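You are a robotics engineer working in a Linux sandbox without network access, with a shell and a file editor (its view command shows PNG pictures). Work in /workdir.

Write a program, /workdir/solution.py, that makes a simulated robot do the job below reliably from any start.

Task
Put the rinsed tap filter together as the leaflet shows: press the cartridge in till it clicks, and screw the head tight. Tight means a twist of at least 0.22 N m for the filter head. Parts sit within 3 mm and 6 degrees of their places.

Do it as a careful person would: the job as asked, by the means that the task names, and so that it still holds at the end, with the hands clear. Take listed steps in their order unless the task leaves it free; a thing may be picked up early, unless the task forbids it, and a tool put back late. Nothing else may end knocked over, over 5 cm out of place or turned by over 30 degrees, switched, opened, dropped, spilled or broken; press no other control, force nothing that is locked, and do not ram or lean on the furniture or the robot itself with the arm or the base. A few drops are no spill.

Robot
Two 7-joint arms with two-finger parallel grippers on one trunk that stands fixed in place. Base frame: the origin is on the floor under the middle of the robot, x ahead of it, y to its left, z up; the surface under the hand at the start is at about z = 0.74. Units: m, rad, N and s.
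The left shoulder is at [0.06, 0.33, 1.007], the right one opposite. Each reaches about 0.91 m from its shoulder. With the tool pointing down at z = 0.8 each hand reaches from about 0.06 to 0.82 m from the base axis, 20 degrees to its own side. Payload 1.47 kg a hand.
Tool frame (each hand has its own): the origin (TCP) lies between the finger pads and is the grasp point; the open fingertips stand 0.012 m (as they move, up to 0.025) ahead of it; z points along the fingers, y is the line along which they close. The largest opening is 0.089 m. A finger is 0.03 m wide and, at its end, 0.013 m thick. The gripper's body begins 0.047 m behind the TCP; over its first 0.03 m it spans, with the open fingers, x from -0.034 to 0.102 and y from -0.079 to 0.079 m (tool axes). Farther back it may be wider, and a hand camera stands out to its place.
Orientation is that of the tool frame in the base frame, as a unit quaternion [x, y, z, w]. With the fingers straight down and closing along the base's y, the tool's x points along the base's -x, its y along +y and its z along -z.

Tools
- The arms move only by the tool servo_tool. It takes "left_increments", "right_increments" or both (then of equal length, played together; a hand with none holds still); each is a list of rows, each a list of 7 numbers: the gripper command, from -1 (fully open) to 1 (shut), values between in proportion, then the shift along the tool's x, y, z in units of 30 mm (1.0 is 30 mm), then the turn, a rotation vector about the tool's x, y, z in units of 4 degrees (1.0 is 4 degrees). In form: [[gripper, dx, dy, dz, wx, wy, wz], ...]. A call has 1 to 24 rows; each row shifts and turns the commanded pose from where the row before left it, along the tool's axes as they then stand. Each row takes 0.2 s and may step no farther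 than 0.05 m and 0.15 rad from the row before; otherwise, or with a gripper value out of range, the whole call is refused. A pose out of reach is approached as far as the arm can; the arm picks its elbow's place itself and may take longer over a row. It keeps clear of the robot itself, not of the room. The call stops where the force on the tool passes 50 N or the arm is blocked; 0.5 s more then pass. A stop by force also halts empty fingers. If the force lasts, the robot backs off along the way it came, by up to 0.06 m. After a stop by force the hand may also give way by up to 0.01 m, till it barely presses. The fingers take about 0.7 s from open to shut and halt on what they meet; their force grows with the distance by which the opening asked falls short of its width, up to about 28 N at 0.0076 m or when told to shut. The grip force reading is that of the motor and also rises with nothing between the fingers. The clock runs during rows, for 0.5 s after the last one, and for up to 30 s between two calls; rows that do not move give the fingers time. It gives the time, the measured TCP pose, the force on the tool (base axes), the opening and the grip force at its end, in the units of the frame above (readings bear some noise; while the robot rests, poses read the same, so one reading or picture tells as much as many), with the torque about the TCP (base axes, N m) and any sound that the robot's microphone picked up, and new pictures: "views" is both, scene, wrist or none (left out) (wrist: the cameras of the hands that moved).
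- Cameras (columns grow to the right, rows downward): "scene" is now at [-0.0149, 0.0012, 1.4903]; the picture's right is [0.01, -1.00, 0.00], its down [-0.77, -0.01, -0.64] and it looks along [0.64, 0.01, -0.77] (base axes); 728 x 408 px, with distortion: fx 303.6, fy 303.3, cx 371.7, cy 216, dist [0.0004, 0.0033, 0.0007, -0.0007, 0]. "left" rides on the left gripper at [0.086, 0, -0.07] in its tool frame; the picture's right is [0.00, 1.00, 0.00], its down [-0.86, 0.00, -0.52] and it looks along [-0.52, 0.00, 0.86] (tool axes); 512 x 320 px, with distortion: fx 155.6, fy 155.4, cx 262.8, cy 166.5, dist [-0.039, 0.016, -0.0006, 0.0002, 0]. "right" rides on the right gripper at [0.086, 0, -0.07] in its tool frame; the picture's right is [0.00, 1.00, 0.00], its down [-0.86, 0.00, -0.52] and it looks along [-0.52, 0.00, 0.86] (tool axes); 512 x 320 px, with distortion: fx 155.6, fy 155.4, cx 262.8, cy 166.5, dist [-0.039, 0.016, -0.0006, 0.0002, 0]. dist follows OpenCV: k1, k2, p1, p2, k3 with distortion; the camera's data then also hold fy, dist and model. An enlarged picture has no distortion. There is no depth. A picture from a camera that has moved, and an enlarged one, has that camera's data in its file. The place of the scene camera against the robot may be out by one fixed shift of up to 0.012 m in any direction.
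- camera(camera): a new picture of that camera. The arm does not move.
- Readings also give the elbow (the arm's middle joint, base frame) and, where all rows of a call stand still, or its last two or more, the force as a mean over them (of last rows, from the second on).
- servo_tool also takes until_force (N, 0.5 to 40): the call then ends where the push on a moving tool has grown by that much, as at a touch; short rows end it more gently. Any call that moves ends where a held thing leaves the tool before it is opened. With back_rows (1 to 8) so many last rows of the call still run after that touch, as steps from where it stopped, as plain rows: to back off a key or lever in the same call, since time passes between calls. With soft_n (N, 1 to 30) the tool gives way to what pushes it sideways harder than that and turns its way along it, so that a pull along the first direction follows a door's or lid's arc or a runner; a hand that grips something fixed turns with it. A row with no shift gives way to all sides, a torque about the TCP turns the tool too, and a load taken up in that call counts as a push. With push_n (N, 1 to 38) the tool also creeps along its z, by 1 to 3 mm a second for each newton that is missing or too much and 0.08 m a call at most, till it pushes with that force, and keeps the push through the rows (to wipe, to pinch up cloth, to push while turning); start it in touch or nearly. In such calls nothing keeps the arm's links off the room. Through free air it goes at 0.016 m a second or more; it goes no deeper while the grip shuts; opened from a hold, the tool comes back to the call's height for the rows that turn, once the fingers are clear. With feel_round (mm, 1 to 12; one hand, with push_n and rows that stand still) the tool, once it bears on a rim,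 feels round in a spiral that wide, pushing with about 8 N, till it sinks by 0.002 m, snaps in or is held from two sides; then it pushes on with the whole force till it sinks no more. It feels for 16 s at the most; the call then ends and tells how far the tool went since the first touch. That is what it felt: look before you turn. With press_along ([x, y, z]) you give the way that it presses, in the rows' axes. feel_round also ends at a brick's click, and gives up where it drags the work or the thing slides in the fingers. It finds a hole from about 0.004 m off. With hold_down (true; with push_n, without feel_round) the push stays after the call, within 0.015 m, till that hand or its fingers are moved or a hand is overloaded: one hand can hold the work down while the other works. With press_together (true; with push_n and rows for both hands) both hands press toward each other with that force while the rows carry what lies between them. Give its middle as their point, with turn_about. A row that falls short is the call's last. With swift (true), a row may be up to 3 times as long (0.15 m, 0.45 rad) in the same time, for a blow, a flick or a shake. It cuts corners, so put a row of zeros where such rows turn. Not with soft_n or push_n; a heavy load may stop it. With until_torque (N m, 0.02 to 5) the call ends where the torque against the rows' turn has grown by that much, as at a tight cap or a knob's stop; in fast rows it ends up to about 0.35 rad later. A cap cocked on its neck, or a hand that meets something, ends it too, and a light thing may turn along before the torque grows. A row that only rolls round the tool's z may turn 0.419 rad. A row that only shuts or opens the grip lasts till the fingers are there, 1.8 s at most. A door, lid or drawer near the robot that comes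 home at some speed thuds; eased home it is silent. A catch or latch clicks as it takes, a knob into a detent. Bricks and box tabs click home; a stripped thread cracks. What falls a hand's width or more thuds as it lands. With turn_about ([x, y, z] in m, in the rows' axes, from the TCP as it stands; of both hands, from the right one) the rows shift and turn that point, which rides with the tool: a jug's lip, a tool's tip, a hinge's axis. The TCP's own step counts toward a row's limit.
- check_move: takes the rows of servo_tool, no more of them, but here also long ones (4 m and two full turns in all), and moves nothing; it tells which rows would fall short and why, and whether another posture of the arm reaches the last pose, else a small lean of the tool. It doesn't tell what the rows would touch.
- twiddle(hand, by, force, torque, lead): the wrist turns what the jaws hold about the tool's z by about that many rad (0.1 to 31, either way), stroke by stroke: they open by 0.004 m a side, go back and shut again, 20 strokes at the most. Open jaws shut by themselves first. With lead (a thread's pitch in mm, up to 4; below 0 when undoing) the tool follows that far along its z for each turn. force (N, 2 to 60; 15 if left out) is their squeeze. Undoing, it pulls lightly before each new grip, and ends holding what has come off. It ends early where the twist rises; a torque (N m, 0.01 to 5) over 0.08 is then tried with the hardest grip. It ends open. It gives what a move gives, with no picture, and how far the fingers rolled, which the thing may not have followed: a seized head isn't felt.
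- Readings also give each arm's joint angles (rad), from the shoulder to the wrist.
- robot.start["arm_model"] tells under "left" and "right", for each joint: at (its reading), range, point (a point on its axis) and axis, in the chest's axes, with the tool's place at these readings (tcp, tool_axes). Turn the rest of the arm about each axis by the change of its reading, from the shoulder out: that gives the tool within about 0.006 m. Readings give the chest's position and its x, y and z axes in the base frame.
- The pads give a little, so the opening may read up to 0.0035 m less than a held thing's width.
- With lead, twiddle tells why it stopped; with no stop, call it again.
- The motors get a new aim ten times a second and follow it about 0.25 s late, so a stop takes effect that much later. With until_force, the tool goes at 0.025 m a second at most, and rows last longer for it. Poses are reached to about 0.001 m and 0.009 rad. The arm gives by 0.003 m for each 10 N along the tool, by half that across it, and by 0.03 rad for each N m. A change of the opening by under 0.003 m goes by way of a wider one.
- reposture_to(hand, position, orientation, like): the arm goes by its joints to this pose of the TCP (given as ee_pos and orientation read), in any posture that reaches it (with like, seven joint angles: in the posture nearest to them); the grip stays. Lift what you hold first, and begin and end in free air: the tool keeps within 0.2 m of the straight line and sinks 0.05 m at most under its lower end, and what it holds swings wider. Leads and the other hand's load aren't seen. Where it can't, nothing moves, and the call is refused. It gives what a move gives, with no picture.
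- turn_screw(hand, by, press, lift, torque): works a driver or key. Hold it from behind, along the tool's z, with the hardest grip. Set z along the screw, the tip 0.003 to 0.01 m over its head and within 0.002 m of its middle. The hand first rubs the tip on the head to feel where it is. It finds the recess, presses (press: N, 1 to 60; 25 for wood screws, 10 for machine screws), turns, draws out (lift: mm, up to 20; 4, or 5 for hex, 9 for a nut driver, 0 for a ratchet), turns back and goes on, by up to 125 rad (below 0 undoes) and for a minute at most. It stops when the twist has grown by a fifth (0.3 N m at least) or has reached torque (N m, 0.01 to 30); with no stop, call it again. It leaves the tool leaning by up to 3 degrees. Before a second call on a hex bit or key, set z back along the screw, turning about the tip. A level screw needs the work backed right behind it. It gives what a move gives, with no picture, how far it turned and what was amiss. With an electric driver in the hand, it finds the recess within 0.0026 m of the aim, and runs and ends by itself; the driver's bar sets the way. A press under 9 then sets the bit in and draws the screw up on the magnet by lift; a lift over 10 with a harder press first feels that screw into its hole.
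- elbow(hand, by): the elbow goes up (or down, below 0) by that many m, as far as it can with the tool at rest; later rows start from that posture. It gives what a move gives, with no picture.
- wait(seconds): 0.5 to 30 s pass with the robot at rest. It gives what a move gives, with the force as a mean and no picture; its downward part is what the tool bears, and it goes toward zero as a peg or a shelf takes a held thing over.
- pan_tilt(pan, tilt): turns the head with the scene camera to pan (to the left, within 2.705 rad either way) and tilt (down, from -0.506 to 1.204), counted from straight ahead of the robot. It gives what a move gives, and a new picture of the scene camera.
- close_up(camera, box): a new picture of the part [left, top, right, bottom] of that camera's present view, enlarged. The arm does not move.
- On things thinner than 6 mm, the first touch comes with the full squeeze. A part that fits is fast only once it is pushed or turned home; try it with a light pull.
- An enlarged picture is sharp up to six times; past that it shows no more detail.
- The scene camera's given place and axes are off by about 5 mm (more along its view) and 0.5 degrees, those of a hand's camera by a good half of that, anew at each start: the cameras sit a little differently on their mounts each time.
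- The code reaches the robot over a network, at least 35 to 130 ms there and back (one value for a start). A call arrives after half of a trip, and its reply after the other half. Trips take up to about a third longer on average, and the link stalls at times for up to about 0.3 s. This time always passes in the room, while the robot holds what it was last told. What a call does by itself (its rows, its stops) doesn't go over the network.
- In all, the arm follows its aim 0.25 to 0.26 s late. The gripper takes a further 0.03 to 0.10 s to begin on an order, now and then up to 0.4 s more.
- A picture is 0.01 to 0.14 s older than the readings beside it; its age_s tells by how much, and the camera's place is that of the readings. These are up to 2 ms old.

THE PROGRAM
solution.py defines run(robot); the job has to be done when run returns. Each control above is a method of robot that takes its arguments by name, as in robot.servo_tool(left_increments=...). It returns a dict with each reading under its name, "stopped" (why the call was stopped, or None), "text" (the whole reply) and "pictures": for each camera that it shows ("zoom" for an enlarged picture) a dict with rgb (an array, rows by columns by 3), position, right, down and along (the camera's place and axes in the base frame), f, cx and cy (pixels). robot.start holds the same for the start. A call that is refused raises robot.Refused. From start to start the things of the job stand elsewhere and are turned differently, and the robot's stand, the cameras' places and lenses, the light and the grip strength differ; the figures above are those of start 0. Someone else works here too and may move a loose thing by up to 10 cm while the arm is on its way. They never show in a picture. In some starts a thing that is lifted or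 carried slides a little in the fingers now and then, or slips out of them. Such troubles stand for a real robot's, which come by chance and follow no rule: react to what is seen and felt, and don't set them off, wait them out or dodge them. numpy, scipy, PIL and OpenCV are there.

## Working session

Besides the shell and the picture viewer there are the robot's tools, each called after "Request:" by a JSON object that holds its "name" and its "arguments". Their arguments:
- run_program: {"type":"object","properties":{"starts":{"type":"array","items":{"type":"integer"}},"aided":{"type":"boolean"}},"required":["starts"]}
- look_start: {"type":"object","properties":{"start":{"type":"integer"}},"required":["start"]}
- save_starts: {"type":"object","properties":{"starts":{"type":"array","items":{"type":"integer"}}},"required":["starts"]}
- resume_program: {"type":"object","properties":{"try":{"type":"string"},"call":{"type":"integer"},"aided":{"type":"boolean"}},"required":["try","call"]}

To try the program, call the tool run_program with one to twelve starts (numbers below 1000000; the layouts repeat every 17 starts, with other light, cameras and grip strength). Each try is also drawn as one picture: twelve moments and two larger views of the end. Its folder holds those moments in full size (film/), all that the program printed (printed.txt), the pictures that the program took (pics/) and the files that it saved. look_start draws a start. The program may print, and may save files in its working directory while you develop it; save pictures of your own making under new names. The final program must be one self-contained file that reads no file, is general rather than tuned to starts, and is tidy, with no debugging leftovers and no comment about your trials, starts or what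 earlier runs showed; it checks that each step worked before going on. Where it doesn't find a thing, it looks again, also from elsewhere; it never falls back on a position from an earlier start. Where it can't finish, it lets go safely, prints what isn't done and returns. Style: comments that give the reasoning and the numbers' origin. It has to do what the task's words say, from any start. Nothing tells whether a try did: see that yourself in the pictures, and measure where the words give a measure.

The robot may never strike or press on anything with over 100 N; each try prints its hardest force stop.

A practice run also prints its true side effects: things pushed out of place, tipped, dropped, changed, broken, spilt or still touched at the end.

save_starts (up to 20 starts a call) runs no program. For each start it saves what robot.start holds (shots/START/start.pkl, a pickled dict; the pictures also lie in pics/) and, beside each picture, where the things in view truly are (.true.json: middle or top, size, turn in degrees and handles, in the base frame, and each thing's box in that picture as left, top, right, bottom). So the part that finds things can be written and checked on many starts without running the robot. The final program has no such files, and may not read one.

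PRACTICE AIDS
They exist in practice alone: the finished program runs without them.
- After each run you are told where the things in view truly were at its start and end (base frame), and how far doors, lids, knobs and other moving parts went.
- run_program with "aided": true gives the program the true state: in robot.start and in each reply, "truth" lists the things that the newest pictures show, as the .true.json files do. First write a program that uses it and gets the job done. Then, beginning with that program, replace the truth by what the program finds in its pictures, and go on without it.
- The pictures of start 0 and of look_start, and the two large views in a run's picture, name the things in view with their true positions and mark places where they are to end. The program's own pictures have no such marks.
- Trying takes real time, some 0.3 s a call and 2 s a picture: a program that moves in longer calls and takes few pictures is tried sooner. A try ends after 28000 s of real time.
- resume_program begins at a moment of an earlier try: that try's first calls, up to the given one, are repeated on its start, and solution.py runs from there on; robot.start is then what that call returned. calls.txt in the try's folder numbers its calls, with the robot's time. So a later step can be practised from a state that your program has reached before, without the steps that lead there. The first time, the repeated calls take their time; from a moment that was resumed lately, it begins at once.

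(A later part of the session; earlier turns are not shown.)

Request:
{"name": "run_program", "arguments": {"starts": [3], "aided": true}}

```text
start 3: the program ran to its end; ended at 259 s after 116 calls; force stops 0; side effects: filter bowl tipped; picture: runs/016_start3/film.png
truly, at the start (base frame, m): mesh sleeve middle [0.462, 0.182, 0.786], turned 161.0 degrees; sealing ring middle [0.51, -0.08, 0.76], turned -90.0 degrees; filter cartridge middle [0.661, 0.01, 0.791], turned 138.0 degrees; filter head middle [0.416, -0.039, 0.768], turned -60.0 degrees; filter bowl middle [0.555, 0.04, 0.782], turned -90.0 degrees; steel plate middle [0.555, 0.04, 0.751], turned -90.0 degrees
truly, at the end (base frame, m): mesh sleeve middle [0.462, 0.182, 0.786], turned 161.0 degrees; sealing ring middle [0.51, -0.08, 0.76], turned -90.0 degrees; filter cartridge middle [0.71, -0.145, 0.764], turned 62.0 degrees; filter head middle [0.416, -0.039, 0.768], turned -60.0 degrees; filter bowl middle [0.726, -0.148, 0.767], turned -97.0 degrees; steel plate middle [0.555, 0.04, 0.751], turned -90.0 degrees; tap filter leaflet middle [0.853, 0.15, 0.873], turned -93.0 degrees
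   feel False z826.6 miss[ 0.2 -0.8 -0. ] rot[-0.2  0.1 -0.2] F[-0.8  0.6 -1. ]
[92 179s] spot cartridge False [0.15, 0.23, 0.24, 0.15, 0.25] cartridge mid[ 700.2 -141.   777.9] tilt0.2  ERR[-9.8  4.  13.9] truetilt 94
[92 179s] spot sleeve True [0.7] sleeve mid[460.2 183.7 786.1] tilt2.0  ERR[-1.8  1.7  0.1] truetilt 0
[92 179s] spot ring True [0.83] ring mid[506.9 -81.1 761.1] tilt4.3  ERR[-3.1 -1.1  1.1] truetilt 0
[92 179s] spot head True [0.87] head mid[412.  -39.1 767.3] tilt0.8  ERR[-4.  -0.1 -0.7] truetilt 0
[93 179s] spot cartridge False [0.13, 0.2, 0.2, 0.18, 0.22] cartridge mid[ 700.2 -141.   777.9] tilt0.2  ERR[-9.8  4.  13.9] truetilt 94
[96 200s] spot cartridge True [0.2, 0.69, 0.69, 0.7, 0.5] cartridge mid[ 710.6 -148.5  756.4] tilt94.0  ERR[ 0.6 -3.5 -7.6] truetilt 94
[96 200s] GRASP cartridge left [ 696.4 -146.4  768.9] lean 49 q[ 0.7  1.1  0.   1.2 -1.3  0.4  1.7]
[98 209s]   travel drift left [ 0.5  0.1 -0.7  0.1  0.9 -0.3 -0.5] elbow [ 184.6   90.4 1131.9]
[100 210s] examine left [0.41, 0.3, 0.4, 0.4, 0.27, 0.3] None  | from bowl None
Trying again: the cartridge is not where it was.
[106 225s] spot cartridge False [0.44, 0.23, 0.24, 0.23, 0.25] cartridge mid[ 710.6 -148.5  756.4] tilt94.0  ERR[ 0.6 -3.5 -7.6] truetilt 94
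[106 225s] spot sleeve True [0.7] sleeve mid[459.8 183.5 786.4] tilt3.1  ERR[-2.2  1.5  0.4] truetilt 0
[106 225s] spot ring True [0.81] ring mid[506.6 -81.  761.4] tilt4.7  ERR[-3.4 -1.   1.4] truetilt 0
[106 225s] spot head True [0.87] head mid[412.  -39.1 767.3] tilt0.8  ERR[-4.  -0.1 -0.7] truetilt 0
[107 225s] spot cartridge False [0.42, 0.2, 0.2, 0.2, 0.18] cartridge mid[ 710.6 -148.5  756.4] tilt94.0  ERR[ 0.6 -3.5 -7.6] truetilt 94
[110 247s] spot cartridge True [0.67] cartridge mid[ 711.  -148.   757.1] tilt95.4  ERR[ 1.  -3.  -6.9] truetilt 94
[110 247s] GRASP cartridge left [ 696.4 -146.4  769.2] lean 50 q[ 0.7  1.1  0.   1.1 -1.4  0.4  1.7]
[114 255s] examine left [0.4, 0.31, 0.41, 0.41, 0.31, 0.31] None  | from bowl None
Trying again: the cartridge is not where it was.
Traceback (most recent call last):
  File "solution.py", line 1419, in run
    try: _run(robot)
         ~~~~^^^^^^^
  File "solution.py", line 1360, in run
    Job(robot).run()
    ~~~~~~~~~~~~~~^^
  File "solution.py", line 1354, in run
    self.put_on(shape)
    ~~~~~~~~~~~^^^^^^^
  File "solution.py", line 1341, in put_on
    raise GiveUp(f'the {shape.name} would not go on')
<run_path>.GiveUp: the cartridge would not go on
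[116 259s] END
```

```bash
cd /workdir && grep -v " spot " runs/016_start3/printed.txt | cut -c1-230
```

```text
[4 8s] bench 0.53 bowl mid[566.4  38.2 782. ] tilt0.0 leaflet [778.1 150.7] -3.3
[9 36s]   travel drift right [-0.5  0.1  0.7  0.  -0.5 -0.   0.3] elbow [ 299.1 -304.7 1184.2]
[12 41s]   travel drift right [-0.3  0.1  0.7 -0.  -0.5  0.1  0.2] elbow [ 290.9 -215.2 1155.2]
[15 46s]   travel drift right [-0.5  0.1  0.7 -0.  -0.5  0.2  0.2] elbow [ 269.3 -210.6 1179.6]
[18 51s]   travel drift right [-0.8  0.3  1.1 -0.  -0.8  0.2  0.4] elbow [ 297.7 -308.1 1186.5]
[20 52s] calib right bowl mid[554.   39.6 781.4] tilt0.0  ERR[-1.  -0.4 -0.6] truetilt 0 [ 3.6  0.6 -5.3 -6.3 -1.8  3.4] [ 99.3 100.  104.2]
[39 91s] calib left bowl mid[555.6  40.6 781.4] tilt0.0  ERR[ 0.6  0.6 -0.6] truetilt 0 [ 0.4  1.2 -2.3 -1.6  3.  -0.9] [100.6 100.  105. ]
[42 99s] GRASP cartridge left [662.4   8.6 835.5] lean 1 q[ 0.5  0.9  0.   1.   0.   1.2 -0. ]
[46 108s] examine left [0.89] cartridge mid[661.7  10.3 791.4] tilt0.3  ERR[0.7 0.3 0.4] truetilt 0 | from bowl [106.3 -30.3  -5.5]
[48 112s]   feel False z837.4 miss[ 0.2  1.6 -1.6] rot[-0.1 -0.  -0.3] F[-0.7  0.5 -0.9]
[51 115s]   settle miss[ 0.1  0.6 -0.1] rot[ 0.3 -0.1 -0. ] F[0.1 0.  0.3]
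[52 116s]   feel False z835.5 miss[ 0.4 -0.3 -0.5] rot[-0.2 -0.1  0.1] F[0.  0.7 0.3]
[54 118s] DELIVER fit left [555.9  39.5 841.2] lean 0 q[0.5 0.5 0.  1.8 0.  0.9 0. ]
[57 123s] hold [0.86] foot [-1.3 -1.3 86.5] axis [0.2 0.5] moved [-0.2  0.2  0.7] 0.2  ERR[-0.   1.  -1.2] truetilt 0 open 0.03 27.6
[59 126s]   feel False z858.7 miss[-0.1  1.   0.8] rot[-0.3 -0.1 -0.1] F[-0.2  0.4 -0.7]
[61 128s]   settle miss[-0.  -0.4  0.4] rot[ 0.2 -0.1  0.4] F[-0.1 -1.1  0. ]
[62 130s]   feel True z846.1 miss[-0.1 -0.   5.2] rot[ 0.2  0.  -0.1] F[ 0.3 -0.6 -2.1]
[63 132s]    !! servo_tool heard: snap
[63 132s]   press 14 True z841.9 [-2.4  1.9 14.5]
[67 136s] examine left [0.82] cartridge mid[558.3  39.6 799.6] tilt1.2  ERR[ 2.3 -0.4  1.6] truetilt 3 | from bowl [ 2.  -0.6  2.7]
[69 141s] GRASP cartridge left [558.9  38.5 841.1] lean 5 q[0.5 0.6 0.  1.6 0.  1.  0.1]
[73 148s] examine left [0.84] cartridge mid[556.5  40.3 798. ] tilt3.1  ERR[0.5 0.3 0. ] truetilt 3 | from bowl [-1.1  0.8  1.2]
[75 152s]   feel False z846.6 miss[ 0.6 -0.8  1.1] rot[-0.1 -0.1 -0.1] F[-0.3  0.2 -0.2]
[77 154s]   settle miss[-0.5  0.3  0.1] rot[-0.1 -0.1 -0.1] F[-0.3  0.7  0.4]
[78 154s]   feel False z843.2 miss[0.9 0.2 0.7] rot[ 0.2  0.2 -0.1] F[ 1.  -0.6  0.4]
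[80 157s] DELIVER fit left [556.6  41.1 841.3] lean 0 q[ 0.5  0.5  0.   1.8 -0.   0.9 -0.1]
[83 160s] hold [0.46, 0.55, 0.56, 0.48] foot [-58.5   0.6  73.7] axis [40.7 -0.1] moved [-28.8  -0.4   0.1] 45.6  ERR[-24.1  15.8  -0.3] truetilt 2 open 0.03 28.3
[83 160s] DELIVER stand left [ 689.4 -136.6  832.9] lean 45 q[ 0.6  0.9  0.   1.3 -1.1  0.3  1.3]
[86 166s] hold [0.69] foot [-56.2   0.2  71.3] axis [40.2 -1.2] moved [ 2.  -1.3 -2.7] 1.3  ERR[-19.5   6.9 -17.2] truetilt 47 open 0.03 27.8
[87 169s]   feel False z826.6 miss[ 0.2 -0.8 -0. ] rot[-0.2  0.1 -0.2] F[-0.8  0.6 -1. ]
[96 200s] GRASP cartridge left [ 696.4 -146.4  768.9] lean 49 q[ 0.7  1.1  0.   1.2 -1.3  0.4  1.7]
[98 209s]   travel drift left [ 0.5  0.1 -0.7  0.1  0.9 -0.3 -0.5] elbow [ 184.6   90.4 1131.9]
[100 210s] examine left [0.41, 0.3, 0.4, 0.4, 0.27, 0.3] None  | from bowl None
Trying again: the cartridge is not where it was.
[110 247s] GRASP cartridge left [ 696.4 -146.4  769.2] lean 50 q[ 0.7  1.1  0.   1.1 -1.4  0.4  1.7]
[114 255s] examine left [0.4, 0.31, 0.41, 0.41, 0.31, 0.31] None  | from bowl None
Trying again: the cartridge is not where it was.
Traceback (most recent call last):
  File "solution.py", line 1419, in run
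    try: _run(robot)
         ~~~~^^^^^^^
  File "solution.py", line 1360, in run
    Job(robot).run()
    ~~~~~~~~~~~~~~^^
  File "solution.py", line 1354, in run
    self.put_on(shape)
    ~~~~~~~~~~~^^^^^^^
  File "solution.py", line 1341, in put_on
    raise GiveUp(f'the {shape.name} would not go on')
<run_path>.GiveUp: the cartridge would not go on
[116 259s] END
```

```bash
cd /workdir && ls && wc -l src/*.py debug.py && cat src/a_geometry.py src/b_shapes.py
```

```text
G.pkl
__pycache__
base.py
build.sh
debug.py
dev.py
dims.py
dims2.py
mont.py
pics
probe1.py
probe10.py
probe2.py
probe3.py
probe4.py
probe5.py
probe6.py
probe7.py
probe8.py
probe9.py
runs
shots
solution.py
src
start0
t1.py
t2.py
t3.py
t4.py
t5.py
t6.py
util.py
  113 src/a_geometry.py
  142 src/b_shapes.py
  194 src/c_vision.py
  196 src/d_search.py
  198 src/e_arm.py
  216 src/f_plan.py
  301 src/g_job.py
   61 debug.py
 1421 total
import functools
import math

import cv2
import numpy as np
from scipy.spatial.transform import Rotation

MM = 0.001
UP = np.array([0.0, 0.0, 1.0])


class Setback(Exception):
    """A step went wrong in a way that a new look and a new attempt may mend."""


class GiveUp(Exception):
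    """The job cannot be finished."""


# ---------------------------------------------------------------- geometry
# Poses are 4 x 4 matrices; most helpers also take stacks of their arguments.

def unit(v):
    v = np.asarray(v, float)
    return v / np.linalg.norm(v, axis=-1, keepdims=True)


def rot(vector):
    return Rotation.from_rotvec(vector).as_matrix()


def rotvec(matrix):
    return Rotation.from_matrix(matrix).as_rotvec()


def angle(a, b):
    """Angle between two unit vectors, in degrees."""
    return math.degrees(math.acos(float(np.clip(np.dot(a, b), -1, 1))))


def swing(a, b):
    """The shortest rotation that takes the unit vector a to b."""
    across = np.cross(a, b)
    size = np.linalg.norm(across)
    return rot(across / size * math.atan2(size, np.dot(a, b))) if size > 1e-9 else np.eye(3)


def frame_of(axis, toward=None):
    """Axes (as columns) whose z is the given axis and whose x leans to 'toward'."""
    if toward is None or np.linalg.norm(np.cross(axis, toward)) < 1e-6:
        toward = np.eye(3)[np.argmin(np.abs(axis))]
    y = unit(np.cross(axis, toward))
    return np.column_stack([np.cross(y, axis), y, axis])


def pose_of(axes=np.eye(3), origin=(0, 0, 0)):
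    pose = np.zeros(np.broadcast_shapes(np.shape(axes)[:-2], np.shape(origin)[:-1]) + (4, 4))
    pose[..., :3, :3], pose[..., :3, 3], pose[..., 3, 3] = axes, origin, 1
    return pose


def about(point, turn):
    """The motion that turns about a point."""
    return pose_of(turn, point - turn @ point)


def shifted(pose, shift):
    return pose_of(pose[..., :3, :3], pose[..., :3, 3] + shift)


def carried(pose, points):
    return points @ np.swapaxes(pose[..., :3, :3], -1, -2) + pose[..., None, :3, 3]


def grid(*ranges):
    """All combinations of the given values, one to a row."""
    return np.stack(np.meshgrid(*ranges, indexing='ij'), axis=-1).reshape(-1, len(ranges)).astype(float)


def ramp(x, low, high):
    return np.clip((x - low) / (high - low), 0, 1)


def outside(over):
    """Signed distance to a solid, from how far a point is beyond each pair of its faces."""
    return np.linalg.norm(np.maximum(over, 0), axis=-1) + np.minimum(over.max(axis=-1), 0)


class Box:
    """A box between two corners, given in the frame of a pose."""

    def __init__(self, low, high, pose=pose_of()):
        self.low, self.high, self.pose = np.minimum(low, high), np.maximum(low, high), pose

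    def local(self, points):
        return (points - self.pose[:3, 3]) @ self.pose[:3, :3]

    def gap(self, points):
        local = self.local(points)
        return outside(np.maximum(self.low - local, local - self.high))

    def distance(self, eye, rays):
        """How far each ray runs before it meets the box."""
        ends = (np.array([self.low, self.high]) - self.local(eye))[:, None] / (rays @ self.pose[:3, :3] + 1e-12)
        enter, leave = ends.min(axis=0).max(axis=1), ends.max(axis=0).min(axis=1)
        return np.where((enter < leave) & (enter > 0), enter, np.inf)

    def skin(self, spacing):
        """Points on its faces."""
        points = grid(*[np.linspace(a, b, math.ceil((b - a) / spacing) + 1) for a, b in zip(self.low, self.high)])
        return carried(self.pose, points[np.any((points == self.low) | (points == self.high), axis=1)])




# ---------------------------------------------------------------- the parts

class Shape:
    """A body of revolution. The outline runs round its half section, counter-clockwise:
    (radius, height over the foot, colour of the stretch that begins there), in mm."""

    def __init__(self, name, colour, outline, two_way=False):
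        self.name, self.colour, self.two_way = name, colour, two_way
        self.corners = np.array([c[:2] for c in outline]) * MM
        self.next = np.roll(self.corners, -1, axis=0)
        self.colours = np.array([c[2] for c in outline] + ['air'])
        self.radius, self.length = self.corners.max(axis=0)
        run = unit(self.next - self.corners)
        self.normals = np.column_stack([run[:, 1], -run[:, 0]])

    def hit(self, eye, rays):
        """Distance and colour at which each unit ray first meets the shape (its own axes)."""
        # A stretch is the cone  n_r * r + n_z * z = k; squared, that is quadratic along a ray.
        n_r, n_z = self.normals.T
        k = (self.normals * self.corners).sum(axis=1) - n_z * eye[2]
        dz = rays[:, 2:] * n_z
        a = n_r ** 2 * (rays[:, :2] ** 2).sum(axis=1, keepdims=True) - dz ** 2
        b = n_r ** 2 * (rays[:, :2] @ eye[:2])[:, None] + k * dz
        c = n_r ** 2 * (eye[:2] @ eye[:2]) - k ** 2
        flat = np.abs(n_r) < 1e-9
        run = self.next - self.corners
        best = np.full(a.shape, np.inf)
        with np.errstate(all='ignore'):
            root = np.where(flat, 0, np.sqrt(b * b - a * c))
            for t in ((-b - root) / a, (-b + root) / a):
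                r = np.hypot(eye[0] + t * rays[:, :1], eye[1] + t * rays[:, 1:2]) - self.corners[:, 0]
                z = eye[2] + t * rays[:, 2:] - self.corners[:, 1]
                share = (r * run[:, 0] + z * run[:, 1]) / (run ** 2).sum(axis=1)
                met = (t > 0) & (share >= 0) & (share <= 1) & (np.abs(r * n_r + z * n_z) < 1e-6)
                best = np.where(met & (t < best), t, best)
        distance = best.min(axis=1)
        return distance, self.colours[np.where(np.isfinite(distance), best.argmin(axis=1), -1)]

    def contours(self, eye, spacing):
        """Points and tangents of the corner circles and side outlines that an eye in the x-z
        plane can see."""
        points, tangents = [], []
        outward = unit(self.normals + np.roll(self.normals, 1, axis=0))
        lift = 0.03 * MM    # off the surface, so that a point does not hide itself
        for (r, z), end, normal, out in zip(self.corners, self.next, self.normals, outward):
            if r > 0:
                turn = np.linspace(0, 2 * np.pi, int(2 * np.pi * r / spacing) + 4, endpoint=False)
                cos, sin = np.cos(turn), np.sin(turn)
                r1, z1 = (r, z) + lift * out
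                points.append(np.column_stack([r1 * cos, r1 * sin, z1 + 0 * cos]))
                tangents.append(np.column_stack([-sin, cos, 0 * cos]))
            if normal[0] > 0.1:
                cos = (r + normal[1] / normal[0] * (z - eye[2])) / max(eye[0], 1e-9)
                if abs(cos) < 1:
                    run = end - (r, z)
                    count = int(np.hypot(*run) / spacing) + 1
                    line = (r, z) + lift * normal + (np.arange(count)[:, None] + 0.5) / count * run
                    for sin in (math.sqrt(1 - cos ** 2), -math.sqrt(1 - cos ** 2)):
                        spread = np.array([[cos, sin, 0], [0, 0, 1]])
                        points.append(line @ spread)
                        tangents.append(np.tile(unit(run @ spread), (count, 1)))
        points, tangents = np.vstack(points), np.vstack(tangents)
        reach = np.linalg.norm(points - eye, axis=1)
        seen = self.hit(eye, (points - eye) / reach[:, None])[0] > reach
        return points[seen], tangents[seen]


# Outlines as measured in close-ups. 'mixed' surfaces (the sleeve's ribs and gauze, the bowl's
# hexagon, dark bores) have no colour to rely on.
BOWL = Shape('bowl', 'white', [
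    (0, 0, 'mixed'), (31, 0, 'mixed'), (31, 12, 'mixed'), (27, 12.1, 'mixed'), (27, 18, 'bright'),
    (27, 50, 'bright'), (23.3, 50, 'bright'), (23.3, 64, 'bright'), (20.4, 64, 'shade'), (20.4, 6, 'shade'),
    (0, 6, 'shade')])
CARTRIDGE = Shape('cartridge', 'orange', [
    (0, 10, 'mixed'), (6.5, 10, 'blue'), (6.5, 0, 'blue'), (14.8, 0, 'blue'), (14.7, 10, 'orange'),
    (14.7, 66, 'blue'), (15, 70, 'blue'), (10, 75, 'blue'), (6.6, 75, 'blue'), (6.6, 83, 'blue'), (0, 83, 'mixed')])
SLEEVE = Shape('sleeve', 'green', [
    (16.2, 0, 'green'), (19.1, 0, 'green'), (19.1, 8, 'green'), (18.4, 8, 'mixed'), (18.4, 32, 'green'),
    (19.1, 32, 'green'), (19.1, 40, 'green'), (18.4, 40, 'mixed'), (18.4, 64, 'green'), (19.1, 64, 'green'),
    (19.1, 72, 'green'), (16.2, 72, 'green'), (16.2, 64, 'mixed'), (16.2, 8, 'green')], two_way=True)
RING = Shape('ring', 'red', [
    (24.3, 0, 'red'), (28.3, 0, 'red'), (28.3, 4, 'red'), (24.3, 4, 'red')], two_way=True)
HEAD = Shape('head', 'blue', [
    (24, 0, 'blue'), (28, 0, 'blue'), (28.1, 33, 'blue'), (27.8, 37, 'blue'), (26.2, 40, 'blue'), (21, 42.3, 'blue'),
    (13.9, 42.3, 'black'), (13.9, 55, 'black'), (9, 55, 'black'), (9, 42, 'mixed'), (0, 42, 'mixed'), (0, 38, 'blue'),
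    (24, 38, 'blue')])


class Body:
    """A shape at a place: the middle of its foot, and its axis from foot to top."""

    def __init__(self, shape, foot, axis=UP):
        self.shape, self.foot, self.axis = shape, np.array(foot, float), unit(axis)

    def at(self, height):
        return self.foot + height * self.axis

    @property
    def middle(self):
        return self.at(self.shape.length / 2)

    @property
    def frame(self):
        return pose_of(frame_of(self.axis, UP), self.foot)

    def moved(self, motion):
        return Body(self.shape, motion[:3, :3] @ self.foot + motion[:3, 3], motion[:3, :3] @ self.axis)

    def shifted(self, shift):
        return Body(self.shape, self.foot + shift, self.axis)

    def reversed(self):
        return Body(self.shape, self.at(self.shape.length), -self.axis)

    def onto(self, other):
        """The least motion that brings this body to the other's place."""
        return shifted(about(self.middle, swing(self.axis, other.axis)), other.middle - self.middle)

    def skin(self):
        """Points on its corner circles and halfway between them."""
        r, z = np.vstack([self.shape.corners, (self.shape.corners + self.shape.next) / 2]).T
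        turn = np.linspace(0, 2 * np.pi, 12, endpoint=False)[:, None]
        points = np.stack([r * np.cos(turn), r * np.sin(turn), z + 0 * turn], axis=-1)
        return carried(self.frame, points.reshape(-1, 3))

    def gap(self, points):
        """Signed distance to the cylinder round it."""
        offset = points - self.middle
        along = offset @ self.axis
        out = np.sqrt(np.maximum((offset ** 2).sum(axis=-1) - along ** 2, 0))
        return outside(np.stack([out - self.shape.radius, np.abs(along) - self.shape.length / 2], axis=-1))

    def hit(self, eye, rays):
        axes = frame_of(self.axis)
        return self.shape.hit((eye - self.foot) @ axes, rays @ axes)

    def distance(self, eye, rays):
        return self.hit(eye, rays)[0]
```

```bash
cd /workdir && cat src/c_vision.py src/d_search.py
```

```text
# ---------------------------------------------------------------- pictures

class View:
    """A picture with its camera. 'tint' is the colour of the grey plate in that camera."""

    def __init__(self, picture, tint=(1, 1, 1)):
        self.rgb = picture['rgb'].astype(np.float32) / np.float32(tint)
        self.size = np.array(self.rgb.shape[1::-1])
        self.eye = np.array(picture['position'], float)
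        self.axes = Rotation.from_matrix(
            np.column_stack([picture['right'], picture['down'], picture['along']])).as_matrix()
        self.focal = np.array([picture['f'], picture.get('fy', picture['f'])])
        self.centre = np.array([picture['cx'], picture['cy']])
        self.dist = picture.get('dist')
        self.blockers = []      # things that may stand between this camera and a part
        self._scores = {}

    def correct(self, error):
        """Moves the camera by a mounting error (shift, turn) given in its own axes."""
        self.eye = self.eye + self.axes @ error[:3]
        self.axes = self.axes @ rot(error[3:])
        return self

    def depth(self, points):
        return (points - self.eye) @ self.axes[:, 2]

    def pixel(self, points, error=None):
        local = (points - self.eye) @ self.axes
        if error is not None:
            local = (local - error[:3]) @ rot(error[3:])
        xy = local[..., :2] / np.maximum(local[..., 2:], 1e-3)
        if self.dist is not None:
            k1, k2, p1, p2, k3 = self.dist
            x, y = xy[..., 0], xy[..., 1]
            r2 = x * x + y * y
            gain = 1 + r2 * (k1 + r2 * (k2 + r2 * k3))
            xy = np.stack([x * gain + 2 * p1 * x * y + p2 * (r2 + 2 * x * x),
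                           y * gain + 2 * p2 * x * y + p1 * (r2 + 2 * y * y)], axis=-1)
        return self.centre + self.focal * xy

    def rays(self, pixels):
        xy = (pixels - self.centre) / self.focal
        if self.dist is not None:
            xy = cv2.undistortPoints(xy.reshape(-1, 1, 2), np.eye(3), np.array(self.dist)).reshape(-1, 2)
        return unit(np.column_stack([xy, np.ones(len(xy))]) @ self.axes.T)

    def inside(self, pixels, margin=0):
        return np.all((pixels >= margin) & (pixels <= self.size - 1 - margin), axis=-1)

    def colour_at(self, points):
        """The usual colour at those of the points that are in the picture."""
        pixels = self.pixel(points)
        return np.median(sample(self.rgb, pixels[self.inside(pixels)]), axis=0)

    def score(self, colour):
        """How much each pixel looks like the colour, 0 to 1."""
        if colour not in self._scores:
            # Logs of colour ratios do not depend on shading; the offset calms dark pixels. Each
            # ramp runs from just outside the surroundings' values to just inside the part's.
            red, green, blue = np.moveaxis(np.log(cv2.GaussianBlur(self.rgb, (0, 0), 0.7) + 8), -1, 0)
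            warm, cool, light = red - green, blue - green, (red + green + blue) / 3
            light = light - np.median(light)
            self._scores[colour] = {
                'blue': lambda: ramp(cool, 0.15, 0.4),
                'green': lambda: ramp(np.minimum(-warm, -cool), 0.1, 0.35),
                'red': lambda: ramp(warm, 0.35, 0.7) * ramp(cool, -0.6, -0.4),
                'orange': lambda: ramp(np.minimum(1.4 * warm, -cool), 0.12, 0.28) * ramp(-warm, -0.65, -0.45),
                'white': lambda: ramp(red - np.median(red), 0.25, 0.5) * ramp(cool, -0.35, -0.25),
                'grey': lambda: ramp(warm, -0.17, -0.06) * ramp(-light, -0.25, -0.1),
                'bright': lambda: light / 0.3,      # only its steps count
            }[colour]().astype(np.float32)
        return self._scores[colour]

    def blocked(self, points):
        reach = np.linalg.norm(points - self.eye, axis=1)
        rays = (points - self.eye) / reach[:, None]
        hidden = np.zeros(len(points), bool)
        for thing in self.blockers:
            hidden |= thing.distance(self.eye, rays) < reach - 0.7 * MM
        return hidden


def sample(image, pixels):
    """Bilinear look-up at an array of pixel places of any shape."""
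    flat = pixels.reshape(-1, 2).astype(np.float32)
    padded = np.resize(flat, (len(flat) // 1024 + 1, 1024, 2))
    values = cv2.remap(image, padded, None, cv2.INTER_LINEAR, borderMode=cv2.BORDER_REPLICATE)
    return values.reshape(-1, *image.shape[2:])[:len(flat)].reshape(*pixels.shape[:-1], *image.shape[2:])


class Edges:
    """The colour edges that a body should show in a view, paired with the edges that are there."""

    def __init__(self, view, body, search):
        axes = frame_of(body.axis, view.eye - body.foot)
        eye = (view.eye - body.foot) @ axes
        self.view = view
        self.scale = max(view.depth(body.middle), 0.03) / view.focal[0]     # metres a pixel
        local, tangents = body.shape.contours(eye, max(1.5 * MM, 2 * self.scale))
        points = body.foot + local @ axes.T
        pixels = view.pixel(points)
        along = unit(view.pixel(points + 0.1 * MM * tangents @ axes.T) - pixels + 1e-9)
        normals = np.column_stack([-along[:, 1], along[:, 0]])

        # Keep the contours that have a sure colour on one side and another on the far side,
        # with the normal pointing away from the sure colour.
        step = max(0.8, 0.6 * MM / self.scale)
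        sides = [body.shape.hit(eye, view.rays(pixels + s * step * normals) @ axes)[1] for s in (-1, 1)]
        vague = ('air', 'mixed', 'black', 'shade')
        swap = np.isin(sides[0], vague)
        colours = np.where(swap, sides[1], sides[0])
        normals[swap] *= -1
        keep = (sides[0] != sides[1]) & ~np.isin(colours, vague) & view.inside(pixels, 4)
        if body.shape is BOWL:
            keep &= (sides[0] != 'mixed') & (sides[1] != 'mixed')
        for s in (-1.5, 1.5):
            keep &= ~view.blocked(points + s * MM * normals @ view.axes[:, :2].T)
        points, pixels, normals, colours = points[keep], pixels[keep], normals[keep], colours[keep]
        self.sure = ((sides[0] != 'mixed') & (sides[1] != 'mixed'))[keep]

        # Along each normal, take the nearest place where that colour ends.
        span = int(np.clip(search / self.scale, 3, 60))
        width = 3 if self.scale < 0.6 * MM else 2
        offsets = np.arange(-span - width, span + width + 1)
        lines = pixels[:, None] + offsets[:, None] * normals[:, None]
        profile = np.zeros(lines.shape[:2])
        for colour in np.unique(colours):
            profile[colours == colour] = sample(view.score(colour), lines[colours == colour])
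        total = np.cumsum(np.pad(profile, ((0, 0), (1, 0))), axis=1)
        at = np.arange(width, len(offsets) - width)
        drop = (total[:, at] - total[:, at - width] - total[:, at + width + 1] + total[:, at + 1]) / width
        best = np.argmax(np.minimum(drop, 0.9) * (1 - 0.35 * np.abs(offsets[at]) / span), axis=1)
        self.found = drop[np.arange(len(best)), best] > 0.45
        spots = pixels + offsets[at][best, None] * normals

        # To a fraction of a pixel: where the colour is halfway between that of the two sides.
        fine = np.arange(-width - 1, width + 1.1, 0.5)
        for _ in range(2):
            rgb = sample(view.rgb, spots[:, None] + fine[:, None] * normals[:, None])
            near, far = rgb[:, :2].mean(axis=1), rgb[:, -2:].mean(axis=1)
            change = np.abs(np.einsum('nkc,nc->nk', np.diff(rgb, axis=1), near - far)) ** 2 + 1e-6
            middle = change @ (fine[1:] + fine[:-1]) / 2 / change.sum(axis=1)
            spots = spots + middle[:, None] * normals
        self.points, self.spots, self.normals = points, spots, normals

    def misses(self, points=None, error=None):
        """How far each model edge is from the edge found, in pixels."""
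        pixels = self.view.pixel(self.points if points is None else points, error)
        return ((pixels - self.spots) * self.normals).sum(axis=1)


def fit(body, views, searches=(6, 3, 1.5, 1), trust=(20 * MM, 0.5), mount=False):
    """Moves the body until its edges lie on those in the views. 'searches' are the distances (mm)
    searched in successive rounds, 'trust' the spread allowed to the given place and axis. With
    'mount', the cameras' common mounting error is fitted too, and the views are corrected by it.
    Returns the body, the share of its edges that were found in place, and that error."""
    first, error = body, np.zeros(6)
    # The hand cameras sit within about 3 mm and 0.3 degrees of their given places.
    spread = np.concatenate([np.ones(3) * trust[0], np.full(2, trust[1])] + [np.full(3, 3 * MM), np.full(3, 0.006)] * mount)
    for search in searches:
        edges = [Edges(view, body, search * MM) for view in views]
        found = np.concatenate([e.found for e in edges])
        if found.sum() < 12:
            return body, 0.0, error
        tolerance = np.concatenate([np.full(len(e.found), max(0.5, 0.2 * search * MM / e.scale)) for e in edges])
        pivot, across = body.middle, frame_of(body.axis)[:, :2]

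        def misses(x):
            turn = rot(across @ x[3:5])
            return np.concatenate([e.misses((e.points - pivot) @ turn.T + pivot + x[:3], x[5:] if mount else None)
                                   for e in edges])

        drift = np.concatenate([pivot - first.middle, np.cross(first.axis, body.axis) @ across, error[:6 * mount]])
        x = np.zeros(len(spread))
        slope = np.column_stack([(misses(1e-5 * unit_step) - misses(x)) / 1e-5 for unit_step in np.eye(len(x))])
        for round_ in range(6):
            miss = misses(x)
            # Cauchy weights; neighbouring edges err alike, so ten count as one against the prior.
            weight = found / (1 + (miss / (tolerance * max(1, 3 - round_))) ** 2) / tolerance ** 2 / 10
            x = x - np.linalg.solve(slope.T @ (slope * weight[:, None]) + np.diag(spread ** -2.0),
                                    slope.T @ (weight * miss) + (x + drift) / spread ** 2)
        body = body.moved(about(pivot, rot(across @ x[3:5]))).shifted(x[:3])
        if mount:
            error = error + x[5:]
            for view in views:
                view.correct(x[5:])
    limit = np.concatenate([np.full(len(e.found), max(1.0, 0.5 * MM / e.scale)) for e in edges])
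    sure = np.concatenate([e.sure for e in edges])
    if mount:
        x[5:] = 0
    good = found & (np.abs(misses(x)) < limit)
    return body, good[sure].sum() / max(sure.sum(), 20), error
def likeness(view, body, shifts):
    """For each shift of the body: how much of it shows its colours, less how much of its
    surroundings does. 1 is a perfect match."""
    span = math.hypot(body.shape.radius, body.shape.length / 2) + 6 * MM
    steps = np.arange(-span, span, 2 * MM)
    points = body.middle + grid(steps, steps) @ frame_of(unit(body.middle - view.eye))[:, :2].T
    rays = unit(points - view.eye)
    distance, colours = body.hit(view.eye, rays)
    solid = np.isfinite(distance)
    points[solid] = view.eye + distance[solid, None] * rays[solid]
    near = cv2.dilate(solid.reshape(len(steps), -1).astype(np.uint8), np.ones((7, 7))).ravel() > 0
    points, colours = points[near], np.where(colours == 'bright', 'white', colours)[near]
    pixels = view.pixel(points)
    seen = view.inside(pixels) & ~view.blocked(points)
    slides = view.pixel(body.middle + shifts) - view.pixel(body.middle)

    def mean(colour, where):
        chosen = pixels[seen & where]
        chosen = chosen[np.linspace(0, len(chosen) - 1, min(len(chosen), 150)).astype(int)]
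        return sample(view.score(colour), chosen + slides[:, None]).sum(axis=1) / max(len(chosen), 20)

    own = [c for c in ('white', 'orange', 'green', 'red', 'blue') if np.any(colours == c)]
    others = ~np.isin(colours, ('mixed', 'shade'))
    return sum(mean(c, colours == c) - mean(c, others & (colours != c)) for c in own) / max(len(own), 1) + 0 * shifts[:, 0]


def confirm(view, guess, searches=(5, 3, 1.5, 1)):
    """Fits a body to the view from a near guess. Returns it and how sure that is, 0 to 1."""
    body, quality, _ = fit(guess, [view], searches, trust=(8 * MM, 0.25))
    return body, (quality + likeness(view, body, np.zeros((1, 3)))[0]) / 2


def best_of(view, guesses, tried=3, allowed=lambda points: True):
    """The surest fit from the best matching guesses, each a body and the shifts that it may have."""
    rated = []
    for body, shifts in guesses:
        match = likeness(view, body, shifts) * allowed(body.middle + shifts)
        rated.append((match.max(), body.shifted(shifts[np.argmax(match)])))
    fits = [confirm(view, body) for match, body in sorted(rated, key=lambda r: -r[0])[:tried] if match > 0.25]
    return max(fits, key=lambda f: f[1], default=(None, 0.0))


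def resting_axes(shape):
    """The ways in which a shape can rest on a flat surface."""
    axes = [UP] if shape.two_way else [UP, -UP]
    if shape is not RING:
        axes += [rot(UP * math.radians(a))[:, 0] for a in range(0, 180 if shape.two_way else 360, 15)]
    return axes


def search(shape, view, bench):
    """Looks for a shape anywhere in the view. Returns the best body and how sure that is (0 to 1)."""
    # Seeds: the places on the table, as seen from above, that show most of the shape's colour.
    xs, ys = np.arange(*REACH_X, 2.5 * MM), np.arange(*REACH_Y, 2.5 * MM)
    places = grid(xs, ys, [bench.table + shape.length / 2])
    pixels = view.pixel(places)
    amount = sample(view.score(shape.colour), pixels) * view.inside(pixels) * (view.depth(places) > 0)
    amount = cv2.GaussianBlur(amount.reshape(len(xs), -1).astype(np.float32), (0, 0), shape.radius / (3 * MM)).ravel()
    amount *= ~bench.behind_leaflet(places, 2 * shape.radius)       # its drawings have the same colours
    near, shifts = np.arange(-6, 7, 3) * MM, np.arange(-30, 31, 3) * MM
    guesses = [(body, grid(near, near, near)) for body in bench.on_bowl(shape)]
    for _ in range(5):
        seed = places[np.argmax(amount)]
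        if amount.max() < 0.04:
            break
        amount *= np.linalg.norm(places - seed, axis=1) > 0.05
        for axis in resting_axes(shape):
            body = Body(shape, seed - axis * shape.length / 2, axis)
            guesses.append((bench.rested(body, view.eye), grid(shifts, shifts, [0])))
    return best_of(view, guesses, 4, lambda points: ~bench.behind_leaflet(points, 0))


def find_sheet(view, colour, sides, xs, ys, yaws):
    """The pose (a shift and a yaw) at which the sides of a sheet best part its colour from what
    lies round it, and that contrast. A side is (from, to, outward) in the sheet's frame."""
    line = np.vstack([np.linspace(a, b, 20) for a, b, _ in sides])
    out = np.repeat([side[2] for side in sides], 20, axis=0)
    steps = np.array([xs[1] - xs[0], ys[1] - ys[0], yaws[1] - yaws[0]])
    places = grid(xs, ys, yaws)
    for band in (20, 10, 5, 3, 3):
        poses = pose_of(rot(places[:, 2:] * UP), places * (1, 1, 0))
        pattern = np.vstack([line + share * band * MM * out for share in (-1, -0.4, 0.4, 1)])
        signs = np.repeat([1, -1], len(pattern) // 2) * 2 / len(pattern)
        contrast = np.concatenate([sample(view.score(colour), view.pixel(carried(some, pattern))) @ signs
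                                   for some in np.array_split(poses, len(poses) // 1000 + 1)])
        best = np.argmax(contrast)
        steps = steps / 2.5
        places = places[best] + grid(*[np.arange(-3, 4)] * 3) * steps
    return poses[best], contrast[best]


# ---------------------------------------------------------------- the bench

TABLE = 0.74                                    # given; corrected once the bowl is measured
REACH_X, REACH_Y = (0.28, 0.95), (-0.55, 0.55)  # the part of the table that is searched
# The fixtures, as measured in pictures: the plate with the bowl's socket in its middle, two rails
# that hold the ring 8 mm up, and the leaflet, an A3 sheet that leans back on a stand.
PLATE = np.array([0.11, 0.18, 0.010])           # half sides, thickness
SOCKET = Shape('socket', None, [(0, 0, 'mixed'), (42, 0, 'mixed'), (42, 12, 'mixed'), (0, 12, 'mixed')])
RAILS = np.array([0.022, 0.036, 0.008])         # half sides of the pair, height
LEAFLET_HALF, LEAFLET_HIGH, LEAFLET_LEAN = 0.21, 0.297, math.radians(27)
# Height of each part's foot over the bowl's when it is home: the bowl's floor, its shoulder,
# the ring's top.
SEAT = {CARTRIDGE: 6 * MM, SLEEVE: 6 * MM, RING: 50 * MM, HEAD: 54 * MM}


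class Bench:
    """What is known of the table and the things on it."""

    def __init__(self, view):
        """Finds the plate and the leaflet in a view from the robot's head."""
        self.table, self.bowl, self.rails = TABLE, None, None
        self.parts = {}         # where each loose part was last seen
        self.fitted = []        # the shapes that are home
        x, y, top = PLATE + TABLE * UP
        sides = [((s * x, -y, top), (s * x, y, top), (s, 0, 0)) for s in (-1, 1)]
        sides += [((-x, s * y, top), (x, s * y, top), (0, s, 0)) for s in (-1, 1)]
        self.plate, plate_sure = find_sheet(view, 'grey', sides, np.arange(0.36, 0.85, 0.02),
                                            np.arange(-0.36, 0.37, 0.02), np.radians(np.arange(-90, 90, 10)))
        # Only the leaflet's lower third is seen against the table.
        slope = rot([0, LEAFLET_LEAN, 0])[:, 2]
        feet = [np.array([0, s * LEAFLET_HALF, TABLE]) for s in (-1, 1)]
        sides = [(feet[0], feet[1], -slope)] * 2 + [(f, f + 0.1 * slope, (0, np.sign(f[1]), 0)) for f in feet]
        self.leaflet, leaflet_sure = find_sheet(view, 'white', sides, np.arange(0.5, 1.1, 0.02),
                                                np.arange(-0.44, 0.45, 0.02), np.radians(np.arange(-50, 51, 6)))
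        bowl = Body(BOWL, self.plate[:3, 3] + top * UP)
        shifts = grid(*[np.arange(-20, 21, 2) * MM] * 2, [0])
        match = likeness(view, bowl, shifts)
        bowl, _, _ = fit(bowl.shifted(shifts[np.argmax(match)]), [view], (4, 2), trust=(5 * MM, 0.001))
        self.bowl = self.rested(bowl, view.eye)
        self.sure = min(plate_sure, leaflet_sure, match.max())

    def anchor(self, bowl):
        """Moves all that is known so that it agrees with a better measure of the bowl."""
        shift = bowl.foot - self.bowl.foot
        self.bowl, self.table = bowl, self.table + shift[2]
        self.plate[:2, 3] = bowl.foot[:2]
        self.leaflet[:2, 3] += shift[:2]
        self.parts = {shape: body.shifted(shift) for shape, body in self.parts.items()}
        return shift

    def put_rails_under(self, ring):
        self.rails = Box(RAILS * (-1, -1, 0), RAILS + (self.table + PLATE[2]) * UP,
                         pose_of(self.plate[:3, :3], ring.foot * (1, 1, 0)))

    def plate_points(self):
        return carried(self.plate, grid(np.linspace(-0.9, 0.9, 15), np.linspace(-0.9, 0.9, 25), [1]) * PLATE) + self.table * UP

    def slab(self, pad=0.0):
        return Box((-PLATE[0] - pad, -PLATE[1] - pad, 0), (PLATE[0] + pad, PLATE[1] + pad, self.table + PLATE[2]), self.plate)

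    def floor(self, points):
        """Height of the surface under the points."""
        height = np.full(points.shape[:-1], self.table)
        for box in filter(None, (self.slab(), self.rails)):
            height[np.all(np.abs(box.local(points)[..., :2]) < box.high[:2], axis=-1)] = box.high[2]
        return height

    def rested(self, body, eye):
        """The body slid along the line of sight, on which one picture is vague, till it lies on something."""
        sight = unit(body.middle - eye)
        for _ in range(2):
            skin = body.skin()
            body = body.shifted(sight / sight[2] * np.max(self.floor(skin) - skin[:, 2]))
        return body

    def behind_leaflet(self, points, margin):
        local = (points - self.leaflet[:3, 3]) @ self.leaflet[:3, :3]
        return (local[..., 0] > margin) & (np.abs(local[..., 1]) < LEAFLET_HALF + 0.6 * local[..., 0])

    def on_bowl(self, shape):
        """Places at which a part may sit on the bowl: home, or caught higher up."""
        return [Body(shape, self.bowl.at(SEAT[shape] + up * MM)) for up in (0, 10, 20, 30)]

    def is_on_bowl(self, body):
        offset = body.middle - self.bowl.foot
        return np.hypot(*offset[:2]) < BOWL.radius and offset[2] > 0.03

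    def clear_of_filter(self, shape):
        """How far over its seat a part is 15 mm clear of what is built so far."""
        top = max([BOWL.length] + [SEAT[s] + s.length for s in self.fitted])
        return top - SEAT[shape] + 15 * MM

    def bodies(self, without=()):
        """The bowl and the parts. Leaving out the bowl leaves out all that is fitted to it."""
        built = [self.bowl] + [Body(s, self.bowl.at(SEAT[s])) for s in self.fitted]
        return [b for b in built * (BOWL not in without) + list(self.parts.values()) if b.shape not in without]

    def obstacles(self, without=()):
        """The low fixtures, and everything else. The sheet is taken 6 mm nearer than it is seen."""
        leaning = self.leaflet @ pose_of(rot([0, LEAFLET_LEAN, 0]), self.table * UP)
        side = LEAFLET_HALF + 0.01
        things = [Box((-6 * MM, -side, -0.01), (0.1, side, LEAFLET_HIGH + 0.01), leaning), Body(SOCKET, self.bowl.foot)]
        return [box for box in (self.slab(2 * MM), self.rails) if box], things + self.bodies(without)
```

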